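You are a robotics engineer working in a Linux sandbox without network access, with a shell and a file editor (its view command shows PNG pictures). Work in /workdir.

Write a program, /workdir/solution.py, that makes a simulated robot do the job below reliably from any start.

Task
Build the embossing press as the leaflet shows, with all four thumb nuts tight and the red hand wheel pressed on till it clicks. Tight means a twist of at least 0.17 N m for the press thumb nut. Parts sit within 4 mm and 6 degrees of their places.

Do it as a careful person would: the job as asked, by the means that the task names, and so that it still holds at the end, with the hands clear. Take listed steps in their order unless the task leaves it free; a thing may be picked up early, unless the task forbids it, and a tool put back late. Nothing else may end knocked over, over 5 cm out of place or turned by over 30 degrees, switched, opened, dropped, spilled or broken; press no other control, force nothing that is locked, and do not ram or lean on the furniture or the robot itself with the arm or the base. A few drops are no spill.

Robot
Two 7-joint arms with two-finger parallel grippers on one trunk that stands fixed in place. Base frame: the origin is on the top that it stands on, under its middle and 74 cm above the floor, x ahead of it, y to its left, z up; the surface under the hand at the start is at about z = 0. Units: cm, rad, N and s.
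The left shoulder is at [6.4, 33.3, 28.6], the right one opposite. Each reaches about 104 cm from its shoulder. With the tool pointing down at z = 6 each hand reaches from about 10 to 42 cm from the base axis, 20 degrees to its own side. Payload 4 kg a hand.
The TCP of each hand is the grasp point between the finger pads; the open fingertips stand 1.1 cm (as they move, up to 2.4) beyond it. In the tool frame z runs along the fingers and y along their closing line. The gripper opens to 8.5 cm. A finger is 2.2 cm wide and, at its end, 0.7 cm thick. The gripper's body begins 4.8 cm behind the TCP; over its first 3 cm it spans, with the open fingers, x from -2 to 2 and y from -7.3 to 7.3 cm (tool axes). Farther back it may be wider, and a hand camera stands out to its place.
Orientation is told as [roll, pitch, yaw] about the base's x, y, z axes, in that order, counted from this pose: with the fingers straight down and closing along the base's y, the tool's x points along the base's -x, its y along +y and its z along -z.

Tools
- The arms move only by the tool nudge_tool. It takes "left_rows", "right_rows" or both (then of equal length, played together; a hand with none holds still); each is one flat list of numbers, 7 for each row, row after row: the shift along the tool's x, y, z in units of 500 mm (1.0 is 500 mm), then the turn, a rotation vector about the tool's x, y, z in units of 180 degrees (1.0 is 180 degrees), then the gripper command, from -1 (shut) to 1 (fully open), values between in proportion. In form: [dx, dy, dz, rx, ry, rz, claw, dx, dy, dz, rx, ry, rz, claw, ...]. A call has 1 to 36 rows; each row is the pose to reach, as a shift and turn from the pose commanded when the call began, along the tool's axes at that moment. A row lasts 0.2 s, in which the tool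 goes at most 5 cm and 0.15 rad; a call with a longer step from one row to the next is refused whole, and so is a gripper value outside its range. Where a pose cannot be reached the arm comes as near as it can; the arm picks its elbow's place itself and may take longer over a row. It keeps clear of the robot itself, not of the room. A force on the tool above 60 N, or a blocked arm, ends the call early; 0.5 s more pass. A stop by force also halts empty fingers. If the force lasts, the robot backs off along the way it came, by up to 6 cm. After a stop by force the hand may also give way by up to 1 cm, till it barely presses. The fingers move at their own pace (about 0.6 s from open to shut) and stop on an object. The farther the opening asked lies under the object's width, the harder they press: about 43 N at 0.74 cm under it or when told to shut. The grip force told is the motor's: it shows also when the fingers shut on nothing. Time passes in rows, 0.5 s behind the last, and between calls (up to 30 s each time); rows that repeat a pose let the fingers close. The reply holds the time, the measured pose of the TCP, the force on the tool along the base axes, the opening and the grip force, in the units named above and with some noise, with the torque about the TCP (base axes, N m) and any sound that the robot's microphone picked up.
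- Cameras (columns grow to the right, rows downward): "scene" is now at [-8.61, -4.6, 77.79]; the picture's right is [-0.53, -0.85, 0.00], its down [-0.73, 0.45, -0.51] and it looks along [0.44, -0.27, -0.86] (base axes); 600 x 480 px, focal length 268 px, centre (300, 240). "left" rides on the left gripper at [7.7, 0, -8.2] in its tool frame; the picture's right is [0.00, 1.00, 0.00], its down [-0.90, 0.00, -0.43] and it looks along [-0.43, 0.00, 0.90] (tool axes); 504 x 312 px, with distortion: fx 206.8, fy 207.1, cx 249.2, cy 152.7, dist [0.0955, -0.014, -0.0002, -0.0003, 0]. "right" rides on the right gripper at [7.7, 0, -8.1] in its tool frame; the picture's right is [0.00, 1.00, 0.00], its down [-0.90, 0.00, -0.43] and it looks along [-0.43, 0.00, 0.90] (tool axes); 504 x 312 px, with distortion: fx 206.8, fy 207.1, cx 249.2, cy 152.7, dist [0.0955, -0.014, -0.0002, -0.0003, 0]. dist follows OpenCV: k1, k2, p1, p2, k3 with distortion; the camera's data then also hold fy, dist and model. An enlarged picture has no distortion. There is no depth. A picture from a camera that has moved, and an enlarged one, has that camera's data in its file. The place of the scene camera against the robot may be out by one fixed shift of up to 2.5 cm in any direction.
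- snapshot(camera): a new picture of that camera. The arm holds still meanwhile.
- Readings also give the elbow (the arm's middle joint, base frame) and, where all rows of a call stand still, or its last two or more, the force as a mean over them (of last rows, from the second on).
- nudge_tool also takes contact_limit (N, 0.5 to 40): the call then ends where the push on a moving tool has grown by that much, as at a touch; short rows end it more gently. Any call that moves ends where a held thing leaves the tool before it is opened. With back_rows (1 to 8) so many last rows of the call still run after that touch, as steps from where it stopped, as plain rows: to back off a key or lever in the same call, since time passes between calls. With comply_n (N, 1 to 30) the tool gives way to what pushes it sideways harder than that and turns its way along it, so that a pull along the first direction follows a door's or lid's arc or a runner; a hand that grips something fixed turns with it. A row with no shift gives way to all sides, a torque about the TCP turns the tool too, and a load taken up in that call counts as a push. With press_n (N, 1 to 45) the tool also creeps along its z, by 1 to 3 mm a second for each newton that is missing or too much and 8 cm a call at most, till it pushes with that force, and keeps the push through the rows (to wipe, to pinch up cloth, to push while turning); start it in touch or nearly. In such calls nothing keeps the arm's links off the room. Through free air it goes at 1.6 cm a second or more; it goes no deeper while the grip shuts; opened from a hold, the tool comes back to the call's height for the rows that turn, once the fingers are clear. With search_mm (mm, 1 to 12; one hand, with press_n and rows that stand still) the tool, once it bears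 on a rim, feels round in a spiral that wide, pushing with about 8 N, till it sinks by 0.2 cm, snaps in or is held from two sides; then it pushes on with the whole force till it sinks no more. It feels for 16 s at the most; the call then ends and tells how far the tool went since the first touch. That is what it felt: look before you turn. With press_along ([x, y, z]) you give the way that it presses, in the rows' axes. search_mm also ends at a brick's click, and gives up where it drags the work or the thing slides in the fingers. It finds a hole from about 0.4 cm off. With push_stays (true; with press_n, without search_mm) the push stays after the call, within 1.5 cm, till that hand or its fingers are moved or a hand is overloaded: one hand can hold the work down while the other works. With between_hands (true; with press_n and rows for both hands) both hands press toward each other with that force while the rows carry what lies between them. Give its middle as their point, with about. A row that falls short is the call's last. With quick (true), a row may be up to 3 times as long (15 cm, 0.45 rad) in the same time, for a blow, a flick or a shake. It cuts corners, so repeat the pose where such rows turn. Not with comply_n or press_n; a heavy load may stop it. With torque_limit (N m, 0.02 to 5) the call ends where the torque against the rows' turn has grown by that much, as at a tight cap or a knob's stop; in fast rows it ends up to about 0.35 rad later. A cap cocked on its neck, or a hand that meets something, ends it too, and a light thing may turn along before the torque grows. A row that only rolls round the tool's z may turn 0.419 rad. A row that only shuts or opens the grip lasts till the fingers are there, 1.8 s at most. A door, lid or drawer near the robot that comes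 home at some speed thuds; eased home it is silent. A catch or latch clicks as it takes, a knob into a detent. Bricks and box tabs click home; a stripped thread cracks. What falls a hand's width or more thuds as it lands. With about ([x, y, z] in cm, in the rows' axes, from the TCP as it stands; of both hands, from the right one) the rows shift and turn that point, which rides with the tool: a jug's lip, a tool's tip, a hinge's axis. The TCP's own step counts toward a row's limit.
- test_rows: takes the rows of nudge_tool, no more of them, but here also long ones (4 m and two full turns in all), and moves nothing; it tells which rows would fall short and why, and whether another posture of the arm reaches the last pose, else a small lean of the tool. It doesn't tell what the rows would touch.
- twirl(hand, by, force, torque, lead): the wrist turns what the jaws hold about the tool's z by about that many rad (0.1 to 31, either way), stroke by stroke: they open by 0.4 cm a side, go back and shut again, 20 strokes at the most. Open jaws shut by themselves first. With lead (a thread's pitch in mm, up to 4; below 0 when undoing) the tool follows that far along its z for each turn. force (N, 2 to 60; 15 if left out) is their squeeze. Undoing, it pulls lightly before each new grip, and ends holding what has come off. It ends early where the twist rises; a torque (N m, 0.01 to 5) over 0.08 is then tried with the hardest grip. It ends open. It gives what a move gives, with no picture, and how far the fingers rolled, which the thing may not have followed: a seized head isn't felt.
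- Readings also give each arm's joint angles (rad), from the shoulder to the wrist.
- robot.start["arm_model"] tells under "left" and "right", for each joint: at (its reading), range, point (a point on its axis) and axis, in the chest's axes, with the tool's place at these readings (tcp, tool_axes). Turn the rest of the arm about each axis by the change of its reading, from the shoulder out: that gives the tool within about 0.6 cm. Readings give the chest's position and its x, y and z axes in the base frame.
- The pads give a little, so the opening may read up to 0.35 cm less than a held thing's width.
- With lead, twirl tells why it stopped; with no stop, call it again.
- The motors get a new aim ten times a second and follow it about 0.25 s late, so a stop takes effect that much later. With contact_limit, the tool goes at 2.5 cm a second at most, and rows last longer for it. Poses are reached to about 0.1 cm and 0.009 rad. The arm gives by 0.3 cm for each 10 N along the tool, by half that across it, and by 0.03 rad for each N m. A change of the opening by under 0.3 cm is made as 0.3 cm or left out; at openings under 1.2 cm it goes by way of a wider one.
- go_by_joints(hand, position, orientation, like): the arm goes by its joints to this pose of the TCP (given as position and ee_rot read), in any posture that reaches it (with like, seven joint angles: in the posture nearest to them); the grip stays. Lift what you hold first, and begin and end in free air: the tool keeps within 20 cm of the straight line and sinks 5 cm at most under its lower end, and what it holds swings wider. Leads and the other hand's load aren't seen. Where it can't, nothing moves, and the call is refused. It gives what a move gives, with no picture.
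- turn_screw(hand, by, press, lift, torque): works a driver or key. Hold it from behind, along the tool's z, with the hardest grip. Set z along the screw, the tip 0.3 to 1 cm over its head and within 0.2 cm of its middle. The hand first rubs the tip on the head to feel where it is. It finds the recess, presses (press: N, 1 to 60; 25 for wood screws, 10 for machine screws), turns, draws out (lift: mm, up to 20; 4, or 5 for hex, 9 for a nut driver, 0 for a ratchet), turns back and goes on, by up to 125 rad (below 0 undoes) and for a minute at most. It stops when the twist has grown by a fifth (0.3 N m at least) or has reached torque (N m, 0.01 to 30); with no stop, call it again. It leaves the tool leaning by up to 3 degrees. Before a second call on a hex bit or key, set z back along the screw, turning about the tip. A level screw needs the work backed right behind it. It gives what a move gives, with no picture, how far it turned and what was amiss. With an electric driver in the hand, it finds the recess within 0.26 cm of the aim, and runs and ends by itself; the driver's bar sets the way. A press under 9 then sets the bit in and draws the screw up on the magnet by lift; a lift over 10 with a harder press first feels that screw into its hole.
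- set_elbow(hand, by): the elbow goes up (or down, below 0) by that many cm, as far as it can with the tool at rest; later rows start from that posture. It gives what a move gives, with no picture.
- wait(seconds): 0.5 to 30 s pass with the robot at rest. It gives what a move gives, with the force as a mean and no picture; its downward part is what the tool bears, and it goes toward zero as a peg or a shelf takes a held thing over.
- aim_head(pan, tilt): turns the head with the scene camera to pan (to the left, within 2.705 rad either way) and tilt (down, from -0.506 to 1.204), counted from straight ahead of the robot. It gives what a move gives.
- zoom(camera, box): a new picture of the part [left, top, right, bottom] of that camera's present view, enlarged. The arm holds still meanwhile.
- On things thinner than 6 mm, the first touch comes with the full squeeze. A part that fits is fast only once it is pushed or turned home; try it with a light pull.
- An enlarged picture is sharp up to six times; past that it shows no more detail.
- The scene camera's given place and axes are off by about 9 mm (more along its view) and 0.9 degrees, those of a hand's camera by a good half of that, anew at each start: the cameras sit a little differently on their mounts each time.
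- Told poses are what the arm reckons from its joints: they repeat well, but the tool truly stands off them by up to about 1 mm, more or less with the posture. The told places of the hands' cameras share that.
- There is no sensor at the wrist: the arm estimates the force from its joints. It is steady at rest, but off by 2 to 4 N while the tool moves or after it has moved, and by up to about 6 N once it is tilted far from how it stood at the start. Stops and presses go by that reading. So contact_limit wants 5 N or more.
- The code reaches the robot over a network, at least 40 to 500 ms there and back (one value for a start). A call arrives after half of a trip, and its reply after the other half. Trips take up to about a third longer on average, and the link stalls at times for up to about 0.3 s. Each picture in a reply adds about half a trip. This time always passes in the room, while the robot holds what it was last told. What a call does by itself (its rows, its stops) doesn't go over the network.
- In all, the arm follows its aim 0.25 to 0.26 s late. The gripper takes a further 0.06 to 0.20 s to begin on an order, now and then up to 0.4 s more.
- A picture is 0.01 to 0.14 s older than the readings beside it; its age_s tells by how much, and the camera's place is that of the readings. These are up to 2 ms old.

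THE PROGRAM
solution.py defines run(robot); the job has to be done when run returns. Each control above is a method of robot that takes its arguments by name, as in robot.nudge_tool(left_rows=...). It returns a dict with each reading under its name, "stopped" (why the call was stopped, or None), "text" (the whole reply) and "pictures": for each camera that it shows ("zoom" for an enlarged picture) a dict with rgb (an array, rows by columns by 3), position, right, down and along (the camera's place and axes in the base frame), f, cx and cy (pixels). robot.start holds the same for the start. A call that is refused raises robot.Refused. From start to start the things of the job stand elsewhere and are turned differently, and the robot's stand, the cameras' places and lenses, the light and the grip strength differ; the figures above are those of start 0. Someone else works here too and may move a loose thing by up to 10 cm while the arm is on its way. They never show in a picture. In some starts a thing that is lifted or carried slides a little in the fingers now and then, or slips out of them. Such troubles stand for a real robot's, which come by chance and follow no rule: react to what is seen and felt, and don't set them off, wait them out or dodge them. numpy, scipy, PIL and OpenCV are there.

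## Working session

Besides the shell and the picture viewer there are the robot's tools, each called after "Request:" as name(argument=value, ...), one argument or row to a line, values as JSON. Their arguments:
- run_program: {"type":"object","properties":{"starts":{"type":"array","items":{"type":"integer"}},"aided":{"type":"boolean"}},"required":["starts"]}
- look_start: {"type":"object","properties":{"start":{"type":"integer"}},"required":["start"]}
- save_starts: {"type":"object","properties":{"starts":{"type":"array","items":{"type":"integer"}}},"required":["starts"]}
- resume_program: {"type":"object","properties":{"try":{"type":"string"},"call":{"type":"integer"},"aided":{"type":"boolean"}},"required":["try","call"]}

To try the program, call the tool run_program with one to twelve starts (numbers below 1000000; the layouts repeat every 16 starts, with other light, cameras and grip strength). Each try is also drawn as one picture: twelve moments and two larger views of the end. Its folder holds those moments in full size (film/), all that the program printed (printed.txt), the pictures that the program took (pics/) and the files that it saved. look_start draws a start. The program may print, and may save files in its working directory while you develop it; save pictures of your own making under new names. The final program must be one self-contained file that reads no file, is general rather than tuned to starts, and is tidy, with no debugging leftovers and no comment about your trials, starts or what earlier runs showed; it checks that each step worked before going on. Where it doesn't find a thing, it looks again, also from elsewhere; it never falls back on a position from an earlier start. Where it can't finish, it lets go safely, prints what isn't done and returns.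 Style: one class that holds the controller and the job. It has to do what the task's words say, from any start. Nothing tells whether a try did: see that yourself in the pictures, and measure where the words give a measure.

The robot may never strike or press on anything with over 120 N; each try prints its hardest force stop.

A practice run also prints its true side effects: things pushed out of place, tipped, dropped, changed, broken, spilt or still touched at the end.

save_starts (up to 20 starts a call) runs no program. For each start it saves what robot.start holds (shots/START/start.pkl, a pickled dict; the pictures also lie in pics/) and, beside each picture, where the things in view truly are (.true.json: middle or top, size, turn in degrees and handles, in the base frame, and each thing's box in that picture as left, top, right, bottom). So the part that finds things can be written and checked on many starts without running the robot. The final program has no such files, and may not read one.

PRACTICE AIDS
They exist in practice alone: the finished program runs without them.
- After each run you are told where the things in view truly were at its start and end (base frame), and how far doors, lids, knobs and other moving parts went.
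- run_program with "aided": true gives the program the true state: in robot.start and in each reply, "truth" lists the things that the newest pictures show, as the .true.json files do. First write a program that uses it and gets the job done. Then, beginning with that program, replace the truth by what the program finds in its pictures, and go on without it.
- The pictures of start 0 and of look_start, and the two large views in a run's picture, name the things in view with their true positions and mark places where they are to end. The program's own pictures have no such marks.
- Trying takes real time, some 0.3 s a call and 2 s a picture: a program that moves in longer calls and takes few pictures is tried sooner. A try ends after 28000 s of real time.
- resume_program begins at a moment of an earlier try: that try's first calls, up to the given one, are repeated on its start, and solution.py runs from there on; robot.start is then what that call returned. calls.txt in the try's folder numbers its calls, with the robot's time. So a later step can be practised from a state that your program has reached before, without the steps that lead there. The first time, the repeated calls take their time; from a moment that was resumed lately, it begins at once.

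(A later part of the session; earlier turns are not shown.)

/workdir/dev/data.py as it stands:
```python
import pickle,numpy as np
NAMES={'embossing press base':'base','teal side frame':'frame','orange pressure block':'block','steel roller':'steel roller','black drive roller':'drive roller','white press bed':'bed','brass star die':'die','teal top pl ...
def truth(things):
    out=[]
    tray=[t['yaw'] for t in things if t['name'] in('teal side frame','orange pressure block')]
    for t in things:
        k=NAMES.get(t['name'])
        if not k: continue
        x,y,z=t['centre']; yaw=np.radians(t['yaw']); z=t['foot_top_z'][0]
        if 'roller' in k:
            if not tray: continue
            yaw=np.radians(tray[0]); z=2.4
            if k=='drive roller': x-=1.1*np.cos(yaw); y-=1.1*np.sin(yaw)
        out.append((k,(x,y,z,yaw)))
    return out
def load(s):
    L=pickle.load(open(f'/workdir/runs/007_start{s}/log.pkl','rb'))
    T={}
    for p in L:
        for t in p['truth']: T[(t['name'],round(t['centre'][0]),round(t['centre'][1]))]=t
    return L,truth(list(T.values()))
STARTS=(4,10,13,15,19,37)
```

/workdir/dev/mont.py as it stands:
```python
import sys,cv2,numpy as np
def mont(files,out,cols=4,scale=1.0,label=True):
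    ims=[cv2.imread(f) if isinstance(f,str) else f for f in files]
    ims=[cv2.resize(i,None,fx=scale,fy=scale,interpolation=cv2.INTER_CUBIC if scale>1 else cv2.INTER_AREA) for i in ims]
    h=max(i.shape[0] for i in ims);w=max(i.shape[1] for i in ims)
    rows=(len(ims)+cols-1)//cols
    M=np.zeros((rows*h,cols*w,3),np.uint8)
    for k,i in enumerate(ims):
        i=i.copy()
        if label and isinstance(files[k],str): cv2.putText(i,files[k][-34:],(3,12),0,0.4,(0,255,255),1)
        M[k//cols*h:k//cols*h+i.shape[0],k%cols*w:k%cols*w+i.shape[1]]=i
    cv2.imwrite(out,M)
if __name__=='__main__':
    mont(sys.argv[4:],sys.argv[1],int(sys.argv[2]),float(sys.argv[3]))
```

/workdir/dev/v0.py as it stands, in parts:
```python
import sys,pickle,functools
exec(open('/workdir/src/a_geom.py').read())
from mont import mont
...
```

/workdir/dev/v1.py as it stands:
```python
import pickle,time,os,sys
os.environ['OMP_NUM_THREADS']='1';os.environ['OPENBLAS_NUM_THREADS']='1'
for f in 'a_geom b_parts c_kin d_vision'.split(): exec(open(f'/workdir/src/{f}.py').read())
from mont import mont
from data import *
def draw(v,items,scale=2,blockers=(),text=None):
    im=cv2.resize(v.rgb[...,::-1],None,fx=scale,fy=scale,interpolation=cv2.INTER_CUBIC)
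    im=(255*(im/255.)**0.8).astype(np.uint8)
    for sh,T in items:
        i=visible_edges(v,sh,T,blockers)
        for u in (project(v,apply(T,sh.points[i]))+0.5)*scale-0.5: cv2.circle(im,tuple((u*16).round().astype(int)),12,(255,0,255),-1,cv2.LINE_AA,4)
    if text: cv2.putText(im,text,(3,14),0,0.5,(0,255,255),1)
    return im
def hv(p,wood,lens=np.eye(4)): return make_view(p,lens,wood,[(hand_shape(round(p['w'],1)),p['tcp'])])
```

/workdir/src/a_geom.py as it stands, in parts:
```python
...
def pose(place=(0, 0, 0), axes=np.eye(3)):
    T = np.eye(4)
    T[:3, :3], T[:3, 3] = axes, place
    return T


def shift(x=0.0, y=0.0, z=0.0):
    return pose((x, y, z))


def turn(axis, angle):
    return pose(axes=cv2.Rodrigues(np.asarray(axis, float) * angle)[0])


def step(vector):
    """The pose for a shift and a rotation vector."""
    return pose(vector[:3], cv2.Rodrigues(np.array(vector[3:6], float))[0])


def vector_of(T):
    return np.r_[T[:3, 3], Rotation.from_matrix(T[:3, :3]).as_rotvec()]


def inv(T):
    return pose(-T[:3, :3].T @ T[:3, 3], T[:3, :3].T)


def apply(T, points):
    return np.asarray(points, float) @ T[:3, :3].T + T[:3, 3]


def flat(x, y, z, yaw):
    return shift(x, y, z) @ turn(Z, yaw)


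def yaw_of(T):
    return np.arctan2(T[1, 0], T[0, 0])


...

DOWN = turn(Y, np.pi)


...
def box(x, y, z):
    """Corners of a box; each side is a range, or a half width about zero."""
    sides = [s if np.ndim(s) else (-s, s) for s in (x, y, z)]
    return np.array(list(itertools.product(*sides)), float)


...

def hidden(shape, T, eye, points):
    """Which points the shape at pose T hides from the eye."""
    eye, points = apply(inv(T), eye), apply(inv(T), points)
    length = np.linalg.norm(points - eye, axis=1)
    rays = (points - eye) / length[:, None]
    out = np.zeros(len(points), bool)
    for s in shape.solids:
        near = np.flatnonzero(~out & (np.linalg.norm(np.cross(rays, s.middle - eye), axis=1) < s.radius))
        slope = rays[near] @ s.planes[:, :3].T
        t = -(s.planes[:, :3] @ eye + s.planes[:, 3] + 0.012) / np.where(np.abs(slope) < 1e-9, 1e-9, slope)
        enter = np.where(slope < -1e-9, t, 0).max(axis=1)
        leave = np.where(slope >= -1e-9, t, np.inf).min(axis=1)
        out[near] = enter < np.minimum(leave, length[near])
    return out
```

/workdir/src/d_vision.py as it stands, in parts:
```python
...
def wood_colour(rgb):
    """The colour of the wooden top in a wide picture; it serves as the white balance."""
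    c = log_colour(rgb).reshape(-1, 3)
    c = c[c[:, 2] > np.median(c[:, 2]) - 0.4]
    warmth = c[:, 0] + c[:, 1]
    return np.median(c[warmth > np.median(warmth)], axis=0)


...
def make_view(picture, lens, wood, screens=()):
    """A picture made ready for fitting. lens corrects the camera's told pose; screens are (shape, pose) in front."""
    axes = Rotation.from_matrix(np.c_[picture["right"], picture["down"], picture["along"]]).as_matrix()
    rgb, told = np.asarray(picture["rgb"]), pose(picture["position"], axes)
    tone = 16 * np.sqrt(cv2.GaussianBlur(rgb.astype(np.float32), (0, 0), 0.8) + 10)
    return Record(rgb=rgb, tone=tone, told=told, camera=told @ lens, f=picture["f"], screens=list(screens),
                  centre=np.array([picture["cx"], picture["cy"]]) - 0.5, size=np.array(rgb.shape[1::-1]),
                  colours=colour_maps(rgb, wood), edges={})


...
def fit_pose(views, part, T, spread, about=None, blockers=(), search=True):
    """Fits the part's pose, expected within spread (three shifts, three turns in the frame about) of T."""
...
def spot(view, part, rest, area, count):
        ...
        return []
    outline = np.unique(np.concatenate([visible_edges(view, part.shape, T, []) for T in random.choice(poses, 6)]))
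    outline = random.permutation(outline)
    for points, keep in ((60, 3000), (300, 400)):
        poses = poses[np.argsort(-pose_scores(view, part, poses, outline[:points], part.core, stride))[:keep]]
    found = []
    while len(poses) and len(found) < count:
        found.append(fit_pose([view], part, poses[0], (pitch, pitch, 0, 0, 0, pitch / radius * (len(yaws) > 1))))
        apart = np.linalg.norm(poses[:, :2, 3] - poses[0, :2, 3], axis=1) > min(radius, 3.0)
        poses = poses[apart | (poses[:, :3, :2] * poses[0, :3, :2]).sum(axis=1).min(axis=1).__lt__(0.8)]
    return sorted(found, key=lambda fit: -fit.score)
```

```bash
cd /workdir; head -12 runs/007_start19/calls.txt | cut -c1-220; cat runs/007_start19/pics/021_zoom.json; echo; cat runs/007_start19/pics/000_right.json; python3 - <<'E'
import pickle,numpy as np
s=pickle.load(open('shots/1/start.pkl','rb'))
print(s.keys()); print({k:v for k,v in s['pictures']['right'].items() if k!='rgb'})
for i in range(16):
    s=pickle.load(open(f'shots/{i}/start.pkl','rb'));p=s['pictures']['scene'];a=np.array(p['along']);c=np.array(p['position'])
    print(i,(c-a*c[2]/a[2]).round(0),s['left_position'],s['right_position'],s['left_ee_rot'],s['right_ee_rot'],s['chest position'])
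E
```

```text
1 1.2 s nudge_tool
2 2.5 s nudge_tool
3 5.0 s go_by_joints
4 7.5 s go_by_joints
5 8.8 s nudge_tool
6 8.9 s zoom
7 10.1 s wait
8 11.0 s go_by_joints
9 12.3 s nudge_tool
10 12.4 s zoom
11 13.6 s wait
12 15.8 s go_by_joints
{"position": [17.94, -72.36, 29.79], "right": [0.0046, 1.0, -0.0006], "down": [0.9887, -0.0044, 0.1496], "along": [0.1496, -0.0013, -0.9887], "f": 543.9, "cx": 253.6, "cy": 155.4, "age_s": 0.04}
{"position": [13.14, -78.12, 36.5], "right": [0.0001, 1.0, 0.0018], "down": [0.9025, -0.0008, 0.4308], "along": [0.4308, 0.0017, -0.9025], "f": 206.8, "cx": 249.2, "cy": 152.7, "fy": 207.1, "dist": [0.0955, -0.014, -0.0002, -0.0003, 0], "model": "radial", "age_s": 0.027}dict_keys(['stopped', 'text', 'time', 'left_position', 'left_ee_rot', 'left_wrist_force', 'left_ft_torque', 'left_grip_width', 'left_gripper_force', 'left_joint angles', 'left_elbow', 'right_position', 'right_ee_rot', 'right_wrist_force', 'right_ft_torque', 'right_grip_width', 'right_gripper_force', 'right_joint angles', 'right_elbow', 'chest position', 'chest axes', 'head pan, tilt', 'pictures', 'arm_model'])
{'position': array([ 12.91, -78.11,  33.19]), 'right': array([-1.e-04,  1.e+00,  4.e-04]), 'down': array([ 9.016e-01, -1.000e-04,  4.326e-01]), 'along': array([ 4.326e-01,  4.000e-04, -9.016e-01]), 'f': 206.8, 'cx': 249.2, 'cy': 152.7, 'fy': 207.1, 'dist': array([ 0.0955, -0.014 , -0.0002, -0.0003,  0.    ]), 'model': 'radial', 'age_s': 0.045}
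0 [ 31. -29.   0.] [45.33, -7.88, 32.07] [20.71, -78.17, 27.74] [0.0, 0.0, 0.0] [0.0, 0.0, 0.0] [0.0, -0.0, 28.59]
1 [ 22. -42.   0.] [37.2, -5.71, 25.39] [20.65, -78.12, 24.98] [0.002, 0.0, -0.002] [0.0, 0.0, 0.0] [-0.0, 0.02, 28.57]
2 [ 27. -34.   0.] [54.37, -0.43, 29.1] [40.94, -63.09, 32.37] [-0.002, -0.002, 0.0] [0.002, -0.002, -0.001] [0.02, -0.01, 28.57]
3 [ 33. -46.   0.] [37.51, -2.4, 27.41] [20.67, -78.17, 26.17] [0.0, 0.0, -0.002] [0.0, -0.002, -0.002] [-0.0, 0.0, 28.6]
4 [38. 18.  0.] [42.7, 64.15, 28.67] [37.35, 4.73, 35.16] [0.0, 0.0, 0.0] [0.0, 0.0, -0.002] [-0.01, 0.02, 28.58]
5 [ 25. -27.   0.] [53.85, -7.25, 29.45] [20.99, -78.13, 26.18] [0.0, 0.0, 0.0] [0.0, 0.0, 0.0] [0.0, -0.02, 28.58]
6 [ 18. -35.   0.] [54.2, -3.9, 30.65] [20.99, -78.11, 25.69] [0.0, 0.0, 0.0] [0.0, 0.0, 0.0] [-0.02, -0.0, 28.58]
7 [ 32. -31.   0.] [45.08, -9.15, 27.83] [16.89, -66.22, 32.51] [0.0, 0.0, 0.0] [0.002, 0.0, -0.002] [-0.01, -0.0, 28.59]
8 [ 19. -44.   0.] [54.06, -5.1, 30.2] [20.84, -78.17, 26.05] [0.0, 0.002, 0.0] [0.0, 0.0, 0.0] [-0.0, -0.0, 28.58]
9 [ 18. -31.   0.] [54.31, -3.29, 32.16] [16.89, -66.28, 33.15] [0.002, -0.005, 0.002] [0.0, 0.0, 0.0] [0.01, -0.0, 28.58]
10 [ 26. -32.   0.] [37.62, -0.61, 25.8] [16.77, -66.31, 31.21] [0.0, 0.002, 0.0] [0.0, 0.0, -0.004] [-0.02, 0.0, 28.59]
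11 [ 14. -41.   0.] [37.22, -5.58, 24.58] [17.0, -66.19, 31.91] [0.0, 0.0, 0.002] [0.002, 0.002, 0.002] [-0.01, 0.0, 28.58]
12 [ 29. -32.   0.] [45.32, -7.62, 34.08] [16.85, -66.25, 35.46] [-0.002, 0.0, -0.002] [0.0, -0.002, 0.0] [0.01, 0.01, 28.56]
13 [ 41. -41.   0.] [54.3, -1.87, 34.47] [16.74, -66.21, 31.84] [0.0, 0.0, 0.0] [0.002, 0.0, 0.0] [-0.01, 0.01, 28.59]
14 [ 31. -37.   0.] [54.28, -2.41, 30.38] [40.77, -63.27, 28.57] [0.0, 0.002, 0.002] [-0.002, 0.0, 0.0] [-0.0, 0.01, 28.58]
15 [ 21. -23.   0.] [54.32, -2.31, 30.23] [40.68, -53.27, 27.68] [0.0, -0.002, -0.002] [0.0, -0.003, 0.0] [-0.0, -0.02, 28.58]
```

```bash
cd /workdir; python3 - <<'E'
import re
s=open('src/d_vision.py').read()
s=s.replace("""        poses = poses[apart | (poses[:, :3, :2] * poses[0, :3, :2]).sum(axis=1).min(axis=1).__lt__(0.8)]
""","""        turned = (poses[:, :3, :2] * poses[0, :3, :2]).sum(axis=1).min(axis=1) < 0.8
        poses = poses[apart | turned]
""")
s=s.replace("""    return Record(rgb=rgb, tone=tone, told=told,""","""    return Record(tone=tone, told=told,""") if False else s
s+='''

def calibrate(sightings):
    """The correction of the hand camera's told pose, from rounds of (told pose, base pose as the camera saw it)."""
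    marks = np.r_[box(7.2, 7.0, (1.2, 1.2))[::2], [(x, y, ROD_TOP) for x, y in RODS]]

    def bearings(T):
        p = apply(T, marks)
        return (p[:, :2] / p[:, 2:]).ravel()

    def errors(x):
        misses = [bearings(inv(told @ step(x[:6])) @ flat(*place[:2], 0, place[2])) - bearings(seen)
                  for place, views in zip(x[6:].reshape(-1, 3), sightings) for told, seen in views]
        return np.r_[np.concatenate(misses) / 0.002, x[:3] / 0.6, x[3:6] / 0.02]

    first = [told @ seen for told, seen in (views[0] for views in sightings)]
    guess = np.r_[np.zeros(6), np.ravel([(*T[:2, 3], yaw_of(T)) for T in first])]
    x = least_squares(errors, guess, loss="soft_l1", x_scale="jac").x
    return step(x[:6]), flat(*x[-3:-1], 0, x[-1]), np.median(np.abs(errors(x))) * 0.002
'''
open('src/d_vision.py','w').write(s)

s=open('src/a_geom.py').read()
s=s.replace('''DOWN = turn(Y, np.pi)
''','''def between(a, b, pace, turn_pace=0.13):
    """Even steps from pose a to pose b."""
    v = vector_of(inv(a) @ b)
    n = int(np.ceil(max(np.linalg.norm(v[:3]) / pace, np.linalg.norm(v[3:]) / turn_pace, 1)))
    return [a @ step(v * (k + 1) / n) for k in range(n)]


def apart(a, b):
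    """The level distance between two places."""
    return np.linalg.norm(np.asarray(a)[..., :2] - np.asarray(b)[..., :2], axis=-1)


DOWN = turn(Y, np.pi)
''')
s=s.replace('''def hidden(shape, T, eye, points):''','''def moved_solid(s, T):
    corners, normals = apply(T, s.corners), s.planes[:, :3] @ T[:3, :3].T
    return Record(corners=corners, planes=np.c_[normals, s.planes[:, 3] - normals @ T[:3, 3]], radius=s.radius,
                  middle=apply(T, s.middle), low=corners.min(axis=0), high=corners.max(axis=0))


def joined(pieces):
    """One shape from several, each given with its pose."""
    places = {key: np.vstack([apply(T, getattr(s, key)) for s, T in pieces]) for key in ("points", "corners")}
    ways = {key: np.vstack([getattr(s, key) @ T[:3, :3].T for s, T in pieces]) for key in ("along", "n1", "n2")}
    return Record(solids=[moved_solid(solid, T) for s, T in pieces for solid in s.solids],
                  smooth=np.concatenate([s.smooth for s, T in pieces]), **places, **ways)


def hidden(shape, T, eye, points):''')
open('src/a_geom.py','w').write(s)
s=open('src/d_vision.py').read()
s=s.replace("""        apart = np.linalg.norm(poses[:, :2, 3] - poses[0, :2, 3], axis=1) > min(radius, 3.0)
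""","").replace("poses = poses[apart | turned]","poses = poses[turned | (apart(poses[:, :3, 3], poses[0, :3, 3]) > min(radius, 3.0))]")
open('src/d_vision.py','w').write(s)
E
cat > dev/t2.py <<'E'
from v1 import *
# calibration from the 4 base views, then close-look fits with alternatives
out=[]
for s in STARTS:
    L,T=load(s); wood=wood_colour(L[1]['rgb'])
    B=flat(*[f for n,f in T if n=='base'][0])
    obs=[]
    for p in L:
        if p['tag']!='base': continue
        v=hv(p,wood); t=time.time()
        f=fit_pose([v],KINDS['base'],B,(1,1,.6,.02,.02,.04)); f=fit_pose([v],KINDS['base'],f.pose,(.5,.5,.5,.03,.03,.03),search=False)
        alt=[round(float(fit_pose([v],KINDS['base'],f.pose@turn(Z,k*np.pi/2),(.3,.3,0,0,0,.03)).score),2) for k in (1,2)]
        print(s,'base',round(f.support,2),round(f.colour,2),round(f.score,2),alt,round(time.time()-t,1))
        obs.append((v.told,inv(v.camera)@f.pose))
    lens,Bf,r=calibrate([obs]); print('lens',vector_of(lens).round(3),'base err',vector_of(inv(B)@Bf).round(3),r)
    for p in L:
        if p['tag'] not in NAMES: continue
        k=NAMES[p['tag']]; part=KINDS[k]; v=hv(p,wood,lens)
        tr=min((f for n,f in T if n==k),key=lambda f:apart(f,p['target'])); P=flat(*tr)
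        bl=[(KINDS[n].shape,flat(*f)) for n,f in T if f is not tr and apart(f,tr)<15]
        t=time.time()
        F=[fit_pose([v],part,shift(.5,-.4)@P@turn(Z,a+0.05),(.8,.8,0,0,0,.12*(part.repeats>0)),blockers=bl) for a in np.arange(4 if part.repeats==1 else 2 if part.repeats else 1)*np.pi/2]
        print('  ',k,[round(float(f.score),2) for f in F],'sup',round(F[0].support,2),'err',vector_of(inv(P)@F[0].pose)[[0,1,5]].round(2),round(time.time()-t,1))
E
cd dev; python3 t2.py
```

```text
4 base 0.9 1.0 0.9 [0.39, 0.86] 1.5
4 base 0.89 0.94 0.84 [0.36, 0.83] 1.4
4 base 0.89 0.94 0.85 [0.29, 0.82] 1.4
4 base 0.87 0.94 0.82 [0.31, 0.82] 1.4
lens [ 0.062  0.357 -0.552  0.006  0.003  0.01 ] base err [ 0.016 -0.069  0.     0.     0.    -0.013] 0.0005606771580761771
   frame [0.0, 0.0] sup 0.0 err [ 0.1  -0.63  0.05] 0.2
   frame [0.0, 0.0] sup 0.0 err [ 0.1  -0.63  0.05] 0.2
   block [0.0, 0.0] sup 0.0 err [ 0.1  -0.63  0.05] 0.3
   block [0.0, 0.0] sup 0.0 err [ 0.1  -0.63  0.05] 0.3
   steel roller [0.0, 0.0] sup 0.0 err [ 0.1  -0.63  0.05] 0.2
   drive roller [0.0, 0.0, 0.0, 0.0] sup 0.0 err [ 0.1  -0.63  0.05] 0.3
   bed [0.0, 0.0, 0.0, 0.0] sup 0.0 err [ 0.05 -0.64  0.05] 0.3
   die [0.0, 0.0] sup 0.0 err [ 0.05 -0.64  0.05] 0.3
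   top plate [0.0, 0.0] sup 0.0 err [ 0.05 -0.64  0.05] 0.2
   nut [0.0] sup 0.0 err [ 0.05 -0.64  0.05] 0.2
   nut [0.0] sup 0.0 err [ 0.05 -0.64  0.05] 0.1
   wheel [0.0] sup 0.0 err [ 0.05 -0.64  0.05] 0.3
10 base 0.88 1.0 0.88 [0.36, 0.86] 1.4
10 base 0.88 0.96 0.85 [0.31, 0.84] 1.1
10 base 0.83 1.0 0.83 [0.26, 0.8] 0.7
10 base 0.86 0.92 0.8 [0.32, 0.77] 0.7
lens [ 0.338  0.249  0.177  0.003 -0.005  0.015] base err [ 0.047  0.026  0.     0.     0.    -0.017] 0.0005356843020419607
   frame [0.98, 0.14] sup 0.98 err [-0.04  0.11 -0.01] 1.0
   frame [0.98, 0.11] sup 0.98 err [-0.08  0.03 -0.01] 1.0
   block [0.9, 0.25] sup 0.9 err [-0.08  0.11 -0.01] 0.8
   block [0.92, 0.26] sup 0.92 err [-0.1   0.12 -0.01] 0.8
   steel roller [0.54, 0.31] sup 0.54 err [-0.09  0.51  0.04] 0.8
   drive roller [0.84, 0.15, 0.7, 0.15] sup 0.84 err [-0.11  0.1  -0.01] 1.3
   bed [0.86, 0.19, 0.48, 0.21] sup 0.86 err [-0.03  0.05 -0.02] 0.9
   die [0.73, 0.34] sup 0.85 err [-0.02 -0.01 -0.02] 0.4
   top plate [0.89, 0.2] sup 0.91 err [ 0.05  0.01 -0.02] 0.5
   nut [0.73] sup 0.73 err [ 0.04 -0.04  0.05] 0.5
   nut [0.74] sup 0.78 err [ 0.03 -0.02  0.05] 0.5
   wheel [0.53] sup 0.53 err [-0.03  0.02  0.05] 0.6
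13 base 0.89 1.0 0.89 [0.27, 0.88] 1.2
13 base 0.87 1.0 0.87 [0.35, 0.87] 0.6
13 base 0.84 0.94 0.8 [0.37, 0.76] 0.6
13 base 0.86 0.94 0.81 [0.31, 0.8] 1.1
lens [-0.65   0.463  0.875  0.012 -0.002 -0.004] base err [ 0.026 -0.144  0.     0.     0.    -0.   ] 0.0004119900283040623
   frame [0.89, 0.1] sup 0.89 err [-0.01  0.07 -0.  ] 0.5
   frame [0.96, 0.14] sup 0.96 err [ 0.03  0.12 -0.  ] 0.8
   block [0.9, 0.33] sup 0.9 err [ 0.02  0.14 -0.  ] 0.9
   block [0.89, 0.32] sup 0.89 err [ 0.01  0.09 -0.  ] 0.8
   steel roller [0.89, 0.21] sup 0.9 err [ 0.02  0.13 -0.  ] 0.7
   drive roller [0.81, 0.13, 0.67, 0.12] sup 0.81 err [-0.02  0.09 -0.  ] 1.2
   bed [0.87, 0.12, 0.51, 0.14] sup 0.87 err [-0.1   0.1  -0.01] 1.3
   die [0.85, 0.4] sup 0.85 err [-0.08  0.08 -0.01] 0.9
   top plate [0.82, 0.19] sup 0.87 err [-0.1   0.06 -0.01] 1.0
   nut [0.72] sup 0.72 err [-0.09  0.07  0.05] 0.5
   nut [0.71] sup 0.71 err [-0.1   0.09  0.05] 0.5
   wheel [0.54] sup 0.54 err [-0.04  0.18  0.05] 0.6
15 base 0.88 0.87 0.79 [0.34, 0.78] 1.4
15 base 0.93 0.81 0.78 [0.35, 0.75] 1.5
15 base 0.9 0.95 0.86 [0.34, 0.83] 1.0
15 base 0.91 1.0 0.91 [0.34, 0.9] 0.6
lens [ 0.118  0.663 -0.182  0.003 -0.009  0.   ] base err [-0.118  0.088  0.     0.     0.    -0.005] 0.0005585861466322617
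   frame [0.0, 0.0] sup 0.0 err [-0.41 -0.49  0.05] 0.1
   frame [0.0, 0.0] sup 0.0 err [-0.41 -0.49  0.05] 0.1
   block [0.0, 0.0] sup 0.0 err [-0.41 -0.49  0.05] 0.1
   block [0.0, 0.0] sup 0.0 err [-0.41 -0.49  0.05] 0.2
   steel roller [0.0, 0.0] sup 0.0 err [-0.41 -0.49  0.05] 0.2
   drive roller [0.0, 0.0, 0.0, 0.0] sup 0.0 err [-0.41 -0.49  0.05] 0.3
   bed [0.0, 0.0, 0.0, 0.0] sup 0.0 err [-0.44 -0.46  0.05] 0.3
   die [0.0, 0.0] sup 0.0 err [-0.44 -0.46  0.05] 0.3
   top plate [0.0, 0.0] sup 0.0 err [-0.44 -0.46  0.05] 0.2
   nut [0.0] sup 0.0 err [-0.44 -0.46  0.05] 0.3
   nut [0.0] sup 0.0 err [-0.44 -0.46  0.05] 0.2
   wheel [0.0] sup 0.0 err [-0.44 -0.46  0.05] 0.2
19 base 0.86 1.0 0.86 [0.37, 0.83] 1.3
19 base 0.84 1.0 0.84 [0.34, 0.82] 1.3
19 base 0.86 1.0 0.86 [0.28, 0.85] 1.3
19 base 0.88 1.0 0.88 [0.34, 0.86] 1.3
lens [-0.05  -0.096 -0.959  0.007  0.001 -0.004] base err [ 0.03  -0.083  0.     0.     0.     0.002] 0.0004490575252365837
   frame [0.0, 0.0] sup 0.0 err [-0.4  -0.5   0.05] 0.2
   frame [0.0, 0.0] sup 0.0 err [-0.4  -0.5   0.05] 0.2
   block [0.0, 0.0] sup 0.0 err [-0.4  -0.5   0.05] 0.3
   block [0.0, 0.0] sup 0.0 err [-0.4  -0.5   0.05] 0.2
   steel roller [0.0, 0.0] sup 0.0 err [-0.4  -0.5   0.05] 0.2
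   drive roller [0.0, 0.0, 0.0, 0.0] sup 0.0 err [-0.4  -0.5   0.05] 0.3
   bed [0.0, 0.0, 0.0, 0.0] sup 0.0 err [-0.41 -0.49  0.05] 0.3
   die [0.0, 0.0] sup 0.0 err [-0.41 -0.49  0.05] 0.3
   top plate [0.0, 0.0] sup 0.0 err [-0.41 -0.49  0.05] 0.2
   nut [0.0] sup 0.0 err [-0.41 -0.49  0.05] 0.2
   nut [0.0] sup 0.0 err [-0.41 -0.49  0.05] 0.3
   wheel [0.0] sup 0.0 err [-0.41 -0.49  0.05] 0.3
37 base 0.89 0.98 0.87 [0.31, 0.86] 1.3
37 base 0.89 1.0 0.89 [0.28, 0.88] 1.4
37 base 0.88 1.0 0.88 [0.27, 0.85] 1.3
37 base 0.87 1.0 0.87 [0.38, 0.84] 1.3
lens [ 0.16   0.03   0.206 -0.     0.001 -0.001] base err [-0.125 -0.07   0.     0.     0.     0.   ] 0.0004250239102609882
   frame [0.96, 0.13] sup 0.96 err [ 0.05  0.04 -0.  ] 0.9
   frame [0.95, 0.16] sup 0.95 err [ 0.04  0.14 -0.  ] 1.0
   block [0.91, 0.24] sup 0.91 err [ 0.08  0.12 -0.  ] 0.9
   block [0.9, 0.25] sup 0.9 err [ 0.04  0.19 -0.  ] 0.9
   steel roller [0.9, 0.27] sup 0.9 err [ 0.06  0.08 -0.  ] 0.4
   drive roller [0.84, 0.18, 0.69, 0.11] sup 0.84 err [ 0.08  0.13 -0.  ] 1.3
   bed [0.82, 0.17, 0.45, 0.18] sup 0.82 err [-0.11  0.18  0.01] 1.7
   die [0.71, 0.36] sup 0.84 err [0.02 0.21 0.01] 0.5
   top plate [0.84, 0.17] sup 0.88 err [-0.07  0.13  0.01] 0.5
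   nut [0.69] sup 0.69 err [-0.1   0.17  0.05] 0.2
   nut [0.77] sup 0.85 err [-0.15  0.19  0.05] 0.2
   wheel [0.51] sup 0.51 err [-0.13  0.2   0.05] 0.3
```

```bash
cd /workdir; python3 - <<'E'
s=open('src/a_geom.py').read()
s=s.replace("out[near] = enter < np.minimum(leave, length[near])","out[near] = (enter > 0) & (enter < np.minimum(leave, length[near]))")
open('src/a_geom.py','w').write(s)
E
cat > dev/t3.py <<'E'
from v1 import *
from collections import defaultdict
rng=np.random.default_rng(1)
if not os.path.exists('close.pkl'):
  D=[]
  for s in STARTS:
    L,T=load(s); wood=wood_colour(L[1]['rgb'])
    B=flat(*[f for n,f in T if n=='base'][0]); obs=[]
    for p in L:
        if p['tag']!='base': continue
        v=hv(p,wood)
        f=fit_pose([v],KINDS['base'],B,(1,1,.6,.02,.02,.04)); f=fit_pose([v],KINDS['base'],f.pose,(.5,.5,.5,.03,.03,.03),search=False)
        obs.append((v.told,inv(v.camera)@f.pose))
    lens,Bf,r=calibrate([obs])
    for p in L:
        if p['tag'] not in NAMES: continue
        k=NAMES[p['tag']]
        tr=min((f for n,f in T if n==k),key=lambda f:apart(f,p['target']))
        D.append((s,k,p,wood,lens,flat(*tr),[(n,flat(*f)) for n,f in T if f is not tr and apart(f,tr)<15]))
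  pickle.dump(D,open('close.pkl','wb'))
D=pickle.load(open('close.pkl','rb'))
R=defaultdict(list);t=time.time()
for s,k,p,wood,lens,P,bl in D:
    if len(sys.argv)>1 and k not in sys.argv[1:]: continue
    part=KINDS[k]; v=hv(p,wood,lens); bl=[(KINDS[n].shape,T) for n,T in bl]
    for i in range(4):
        f=fit_pose([v],part,shift(*rng.uniform(-.8,.8,2))@P@turn(Z,rng.uniform(-.1,.1)),(.7,.7,0,0,0,.1*(part.repeats>0)),blockers=bl)
        R[k].append((f.score,apart(f.pose[:3,3],P[:3,3]),s))
for k,r in R.items():
    r=np.array(r); print(k,'fail',(r[:,1]>0.35).sum(),'of',len(r),'score good',np.percentile(r[r[:,1]<=.35,0],[0,50]).round(2),'bad',r[r[:,1]>.35].round(2).tolist())
print(time.time()-t)
E
cd dev; python3 t3.py
```

```text
frame fail 0 of 48 score good [0.89 0.95] bad []
block fail 0 of 48 score good [0.65 0.91] bad []
steel roller fail 0 of 24 score good [0.66 0.87] bad []
drive roller fail 0 of 24 score good [0.73 0.83] bad []
bed fail 0 of 24 score good [0.82 0.86] bad []
die fail 0 of 24 score good [0.71 0.85] bad []
top plate fail 0 of 24 score good [0.69 0.84] bad []
nut fail 0 of 48 score good [0.68 0.74] bad []
wheel fail 0 of 24 score good [0.5  0.54] bad []
75.21883749961853
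```

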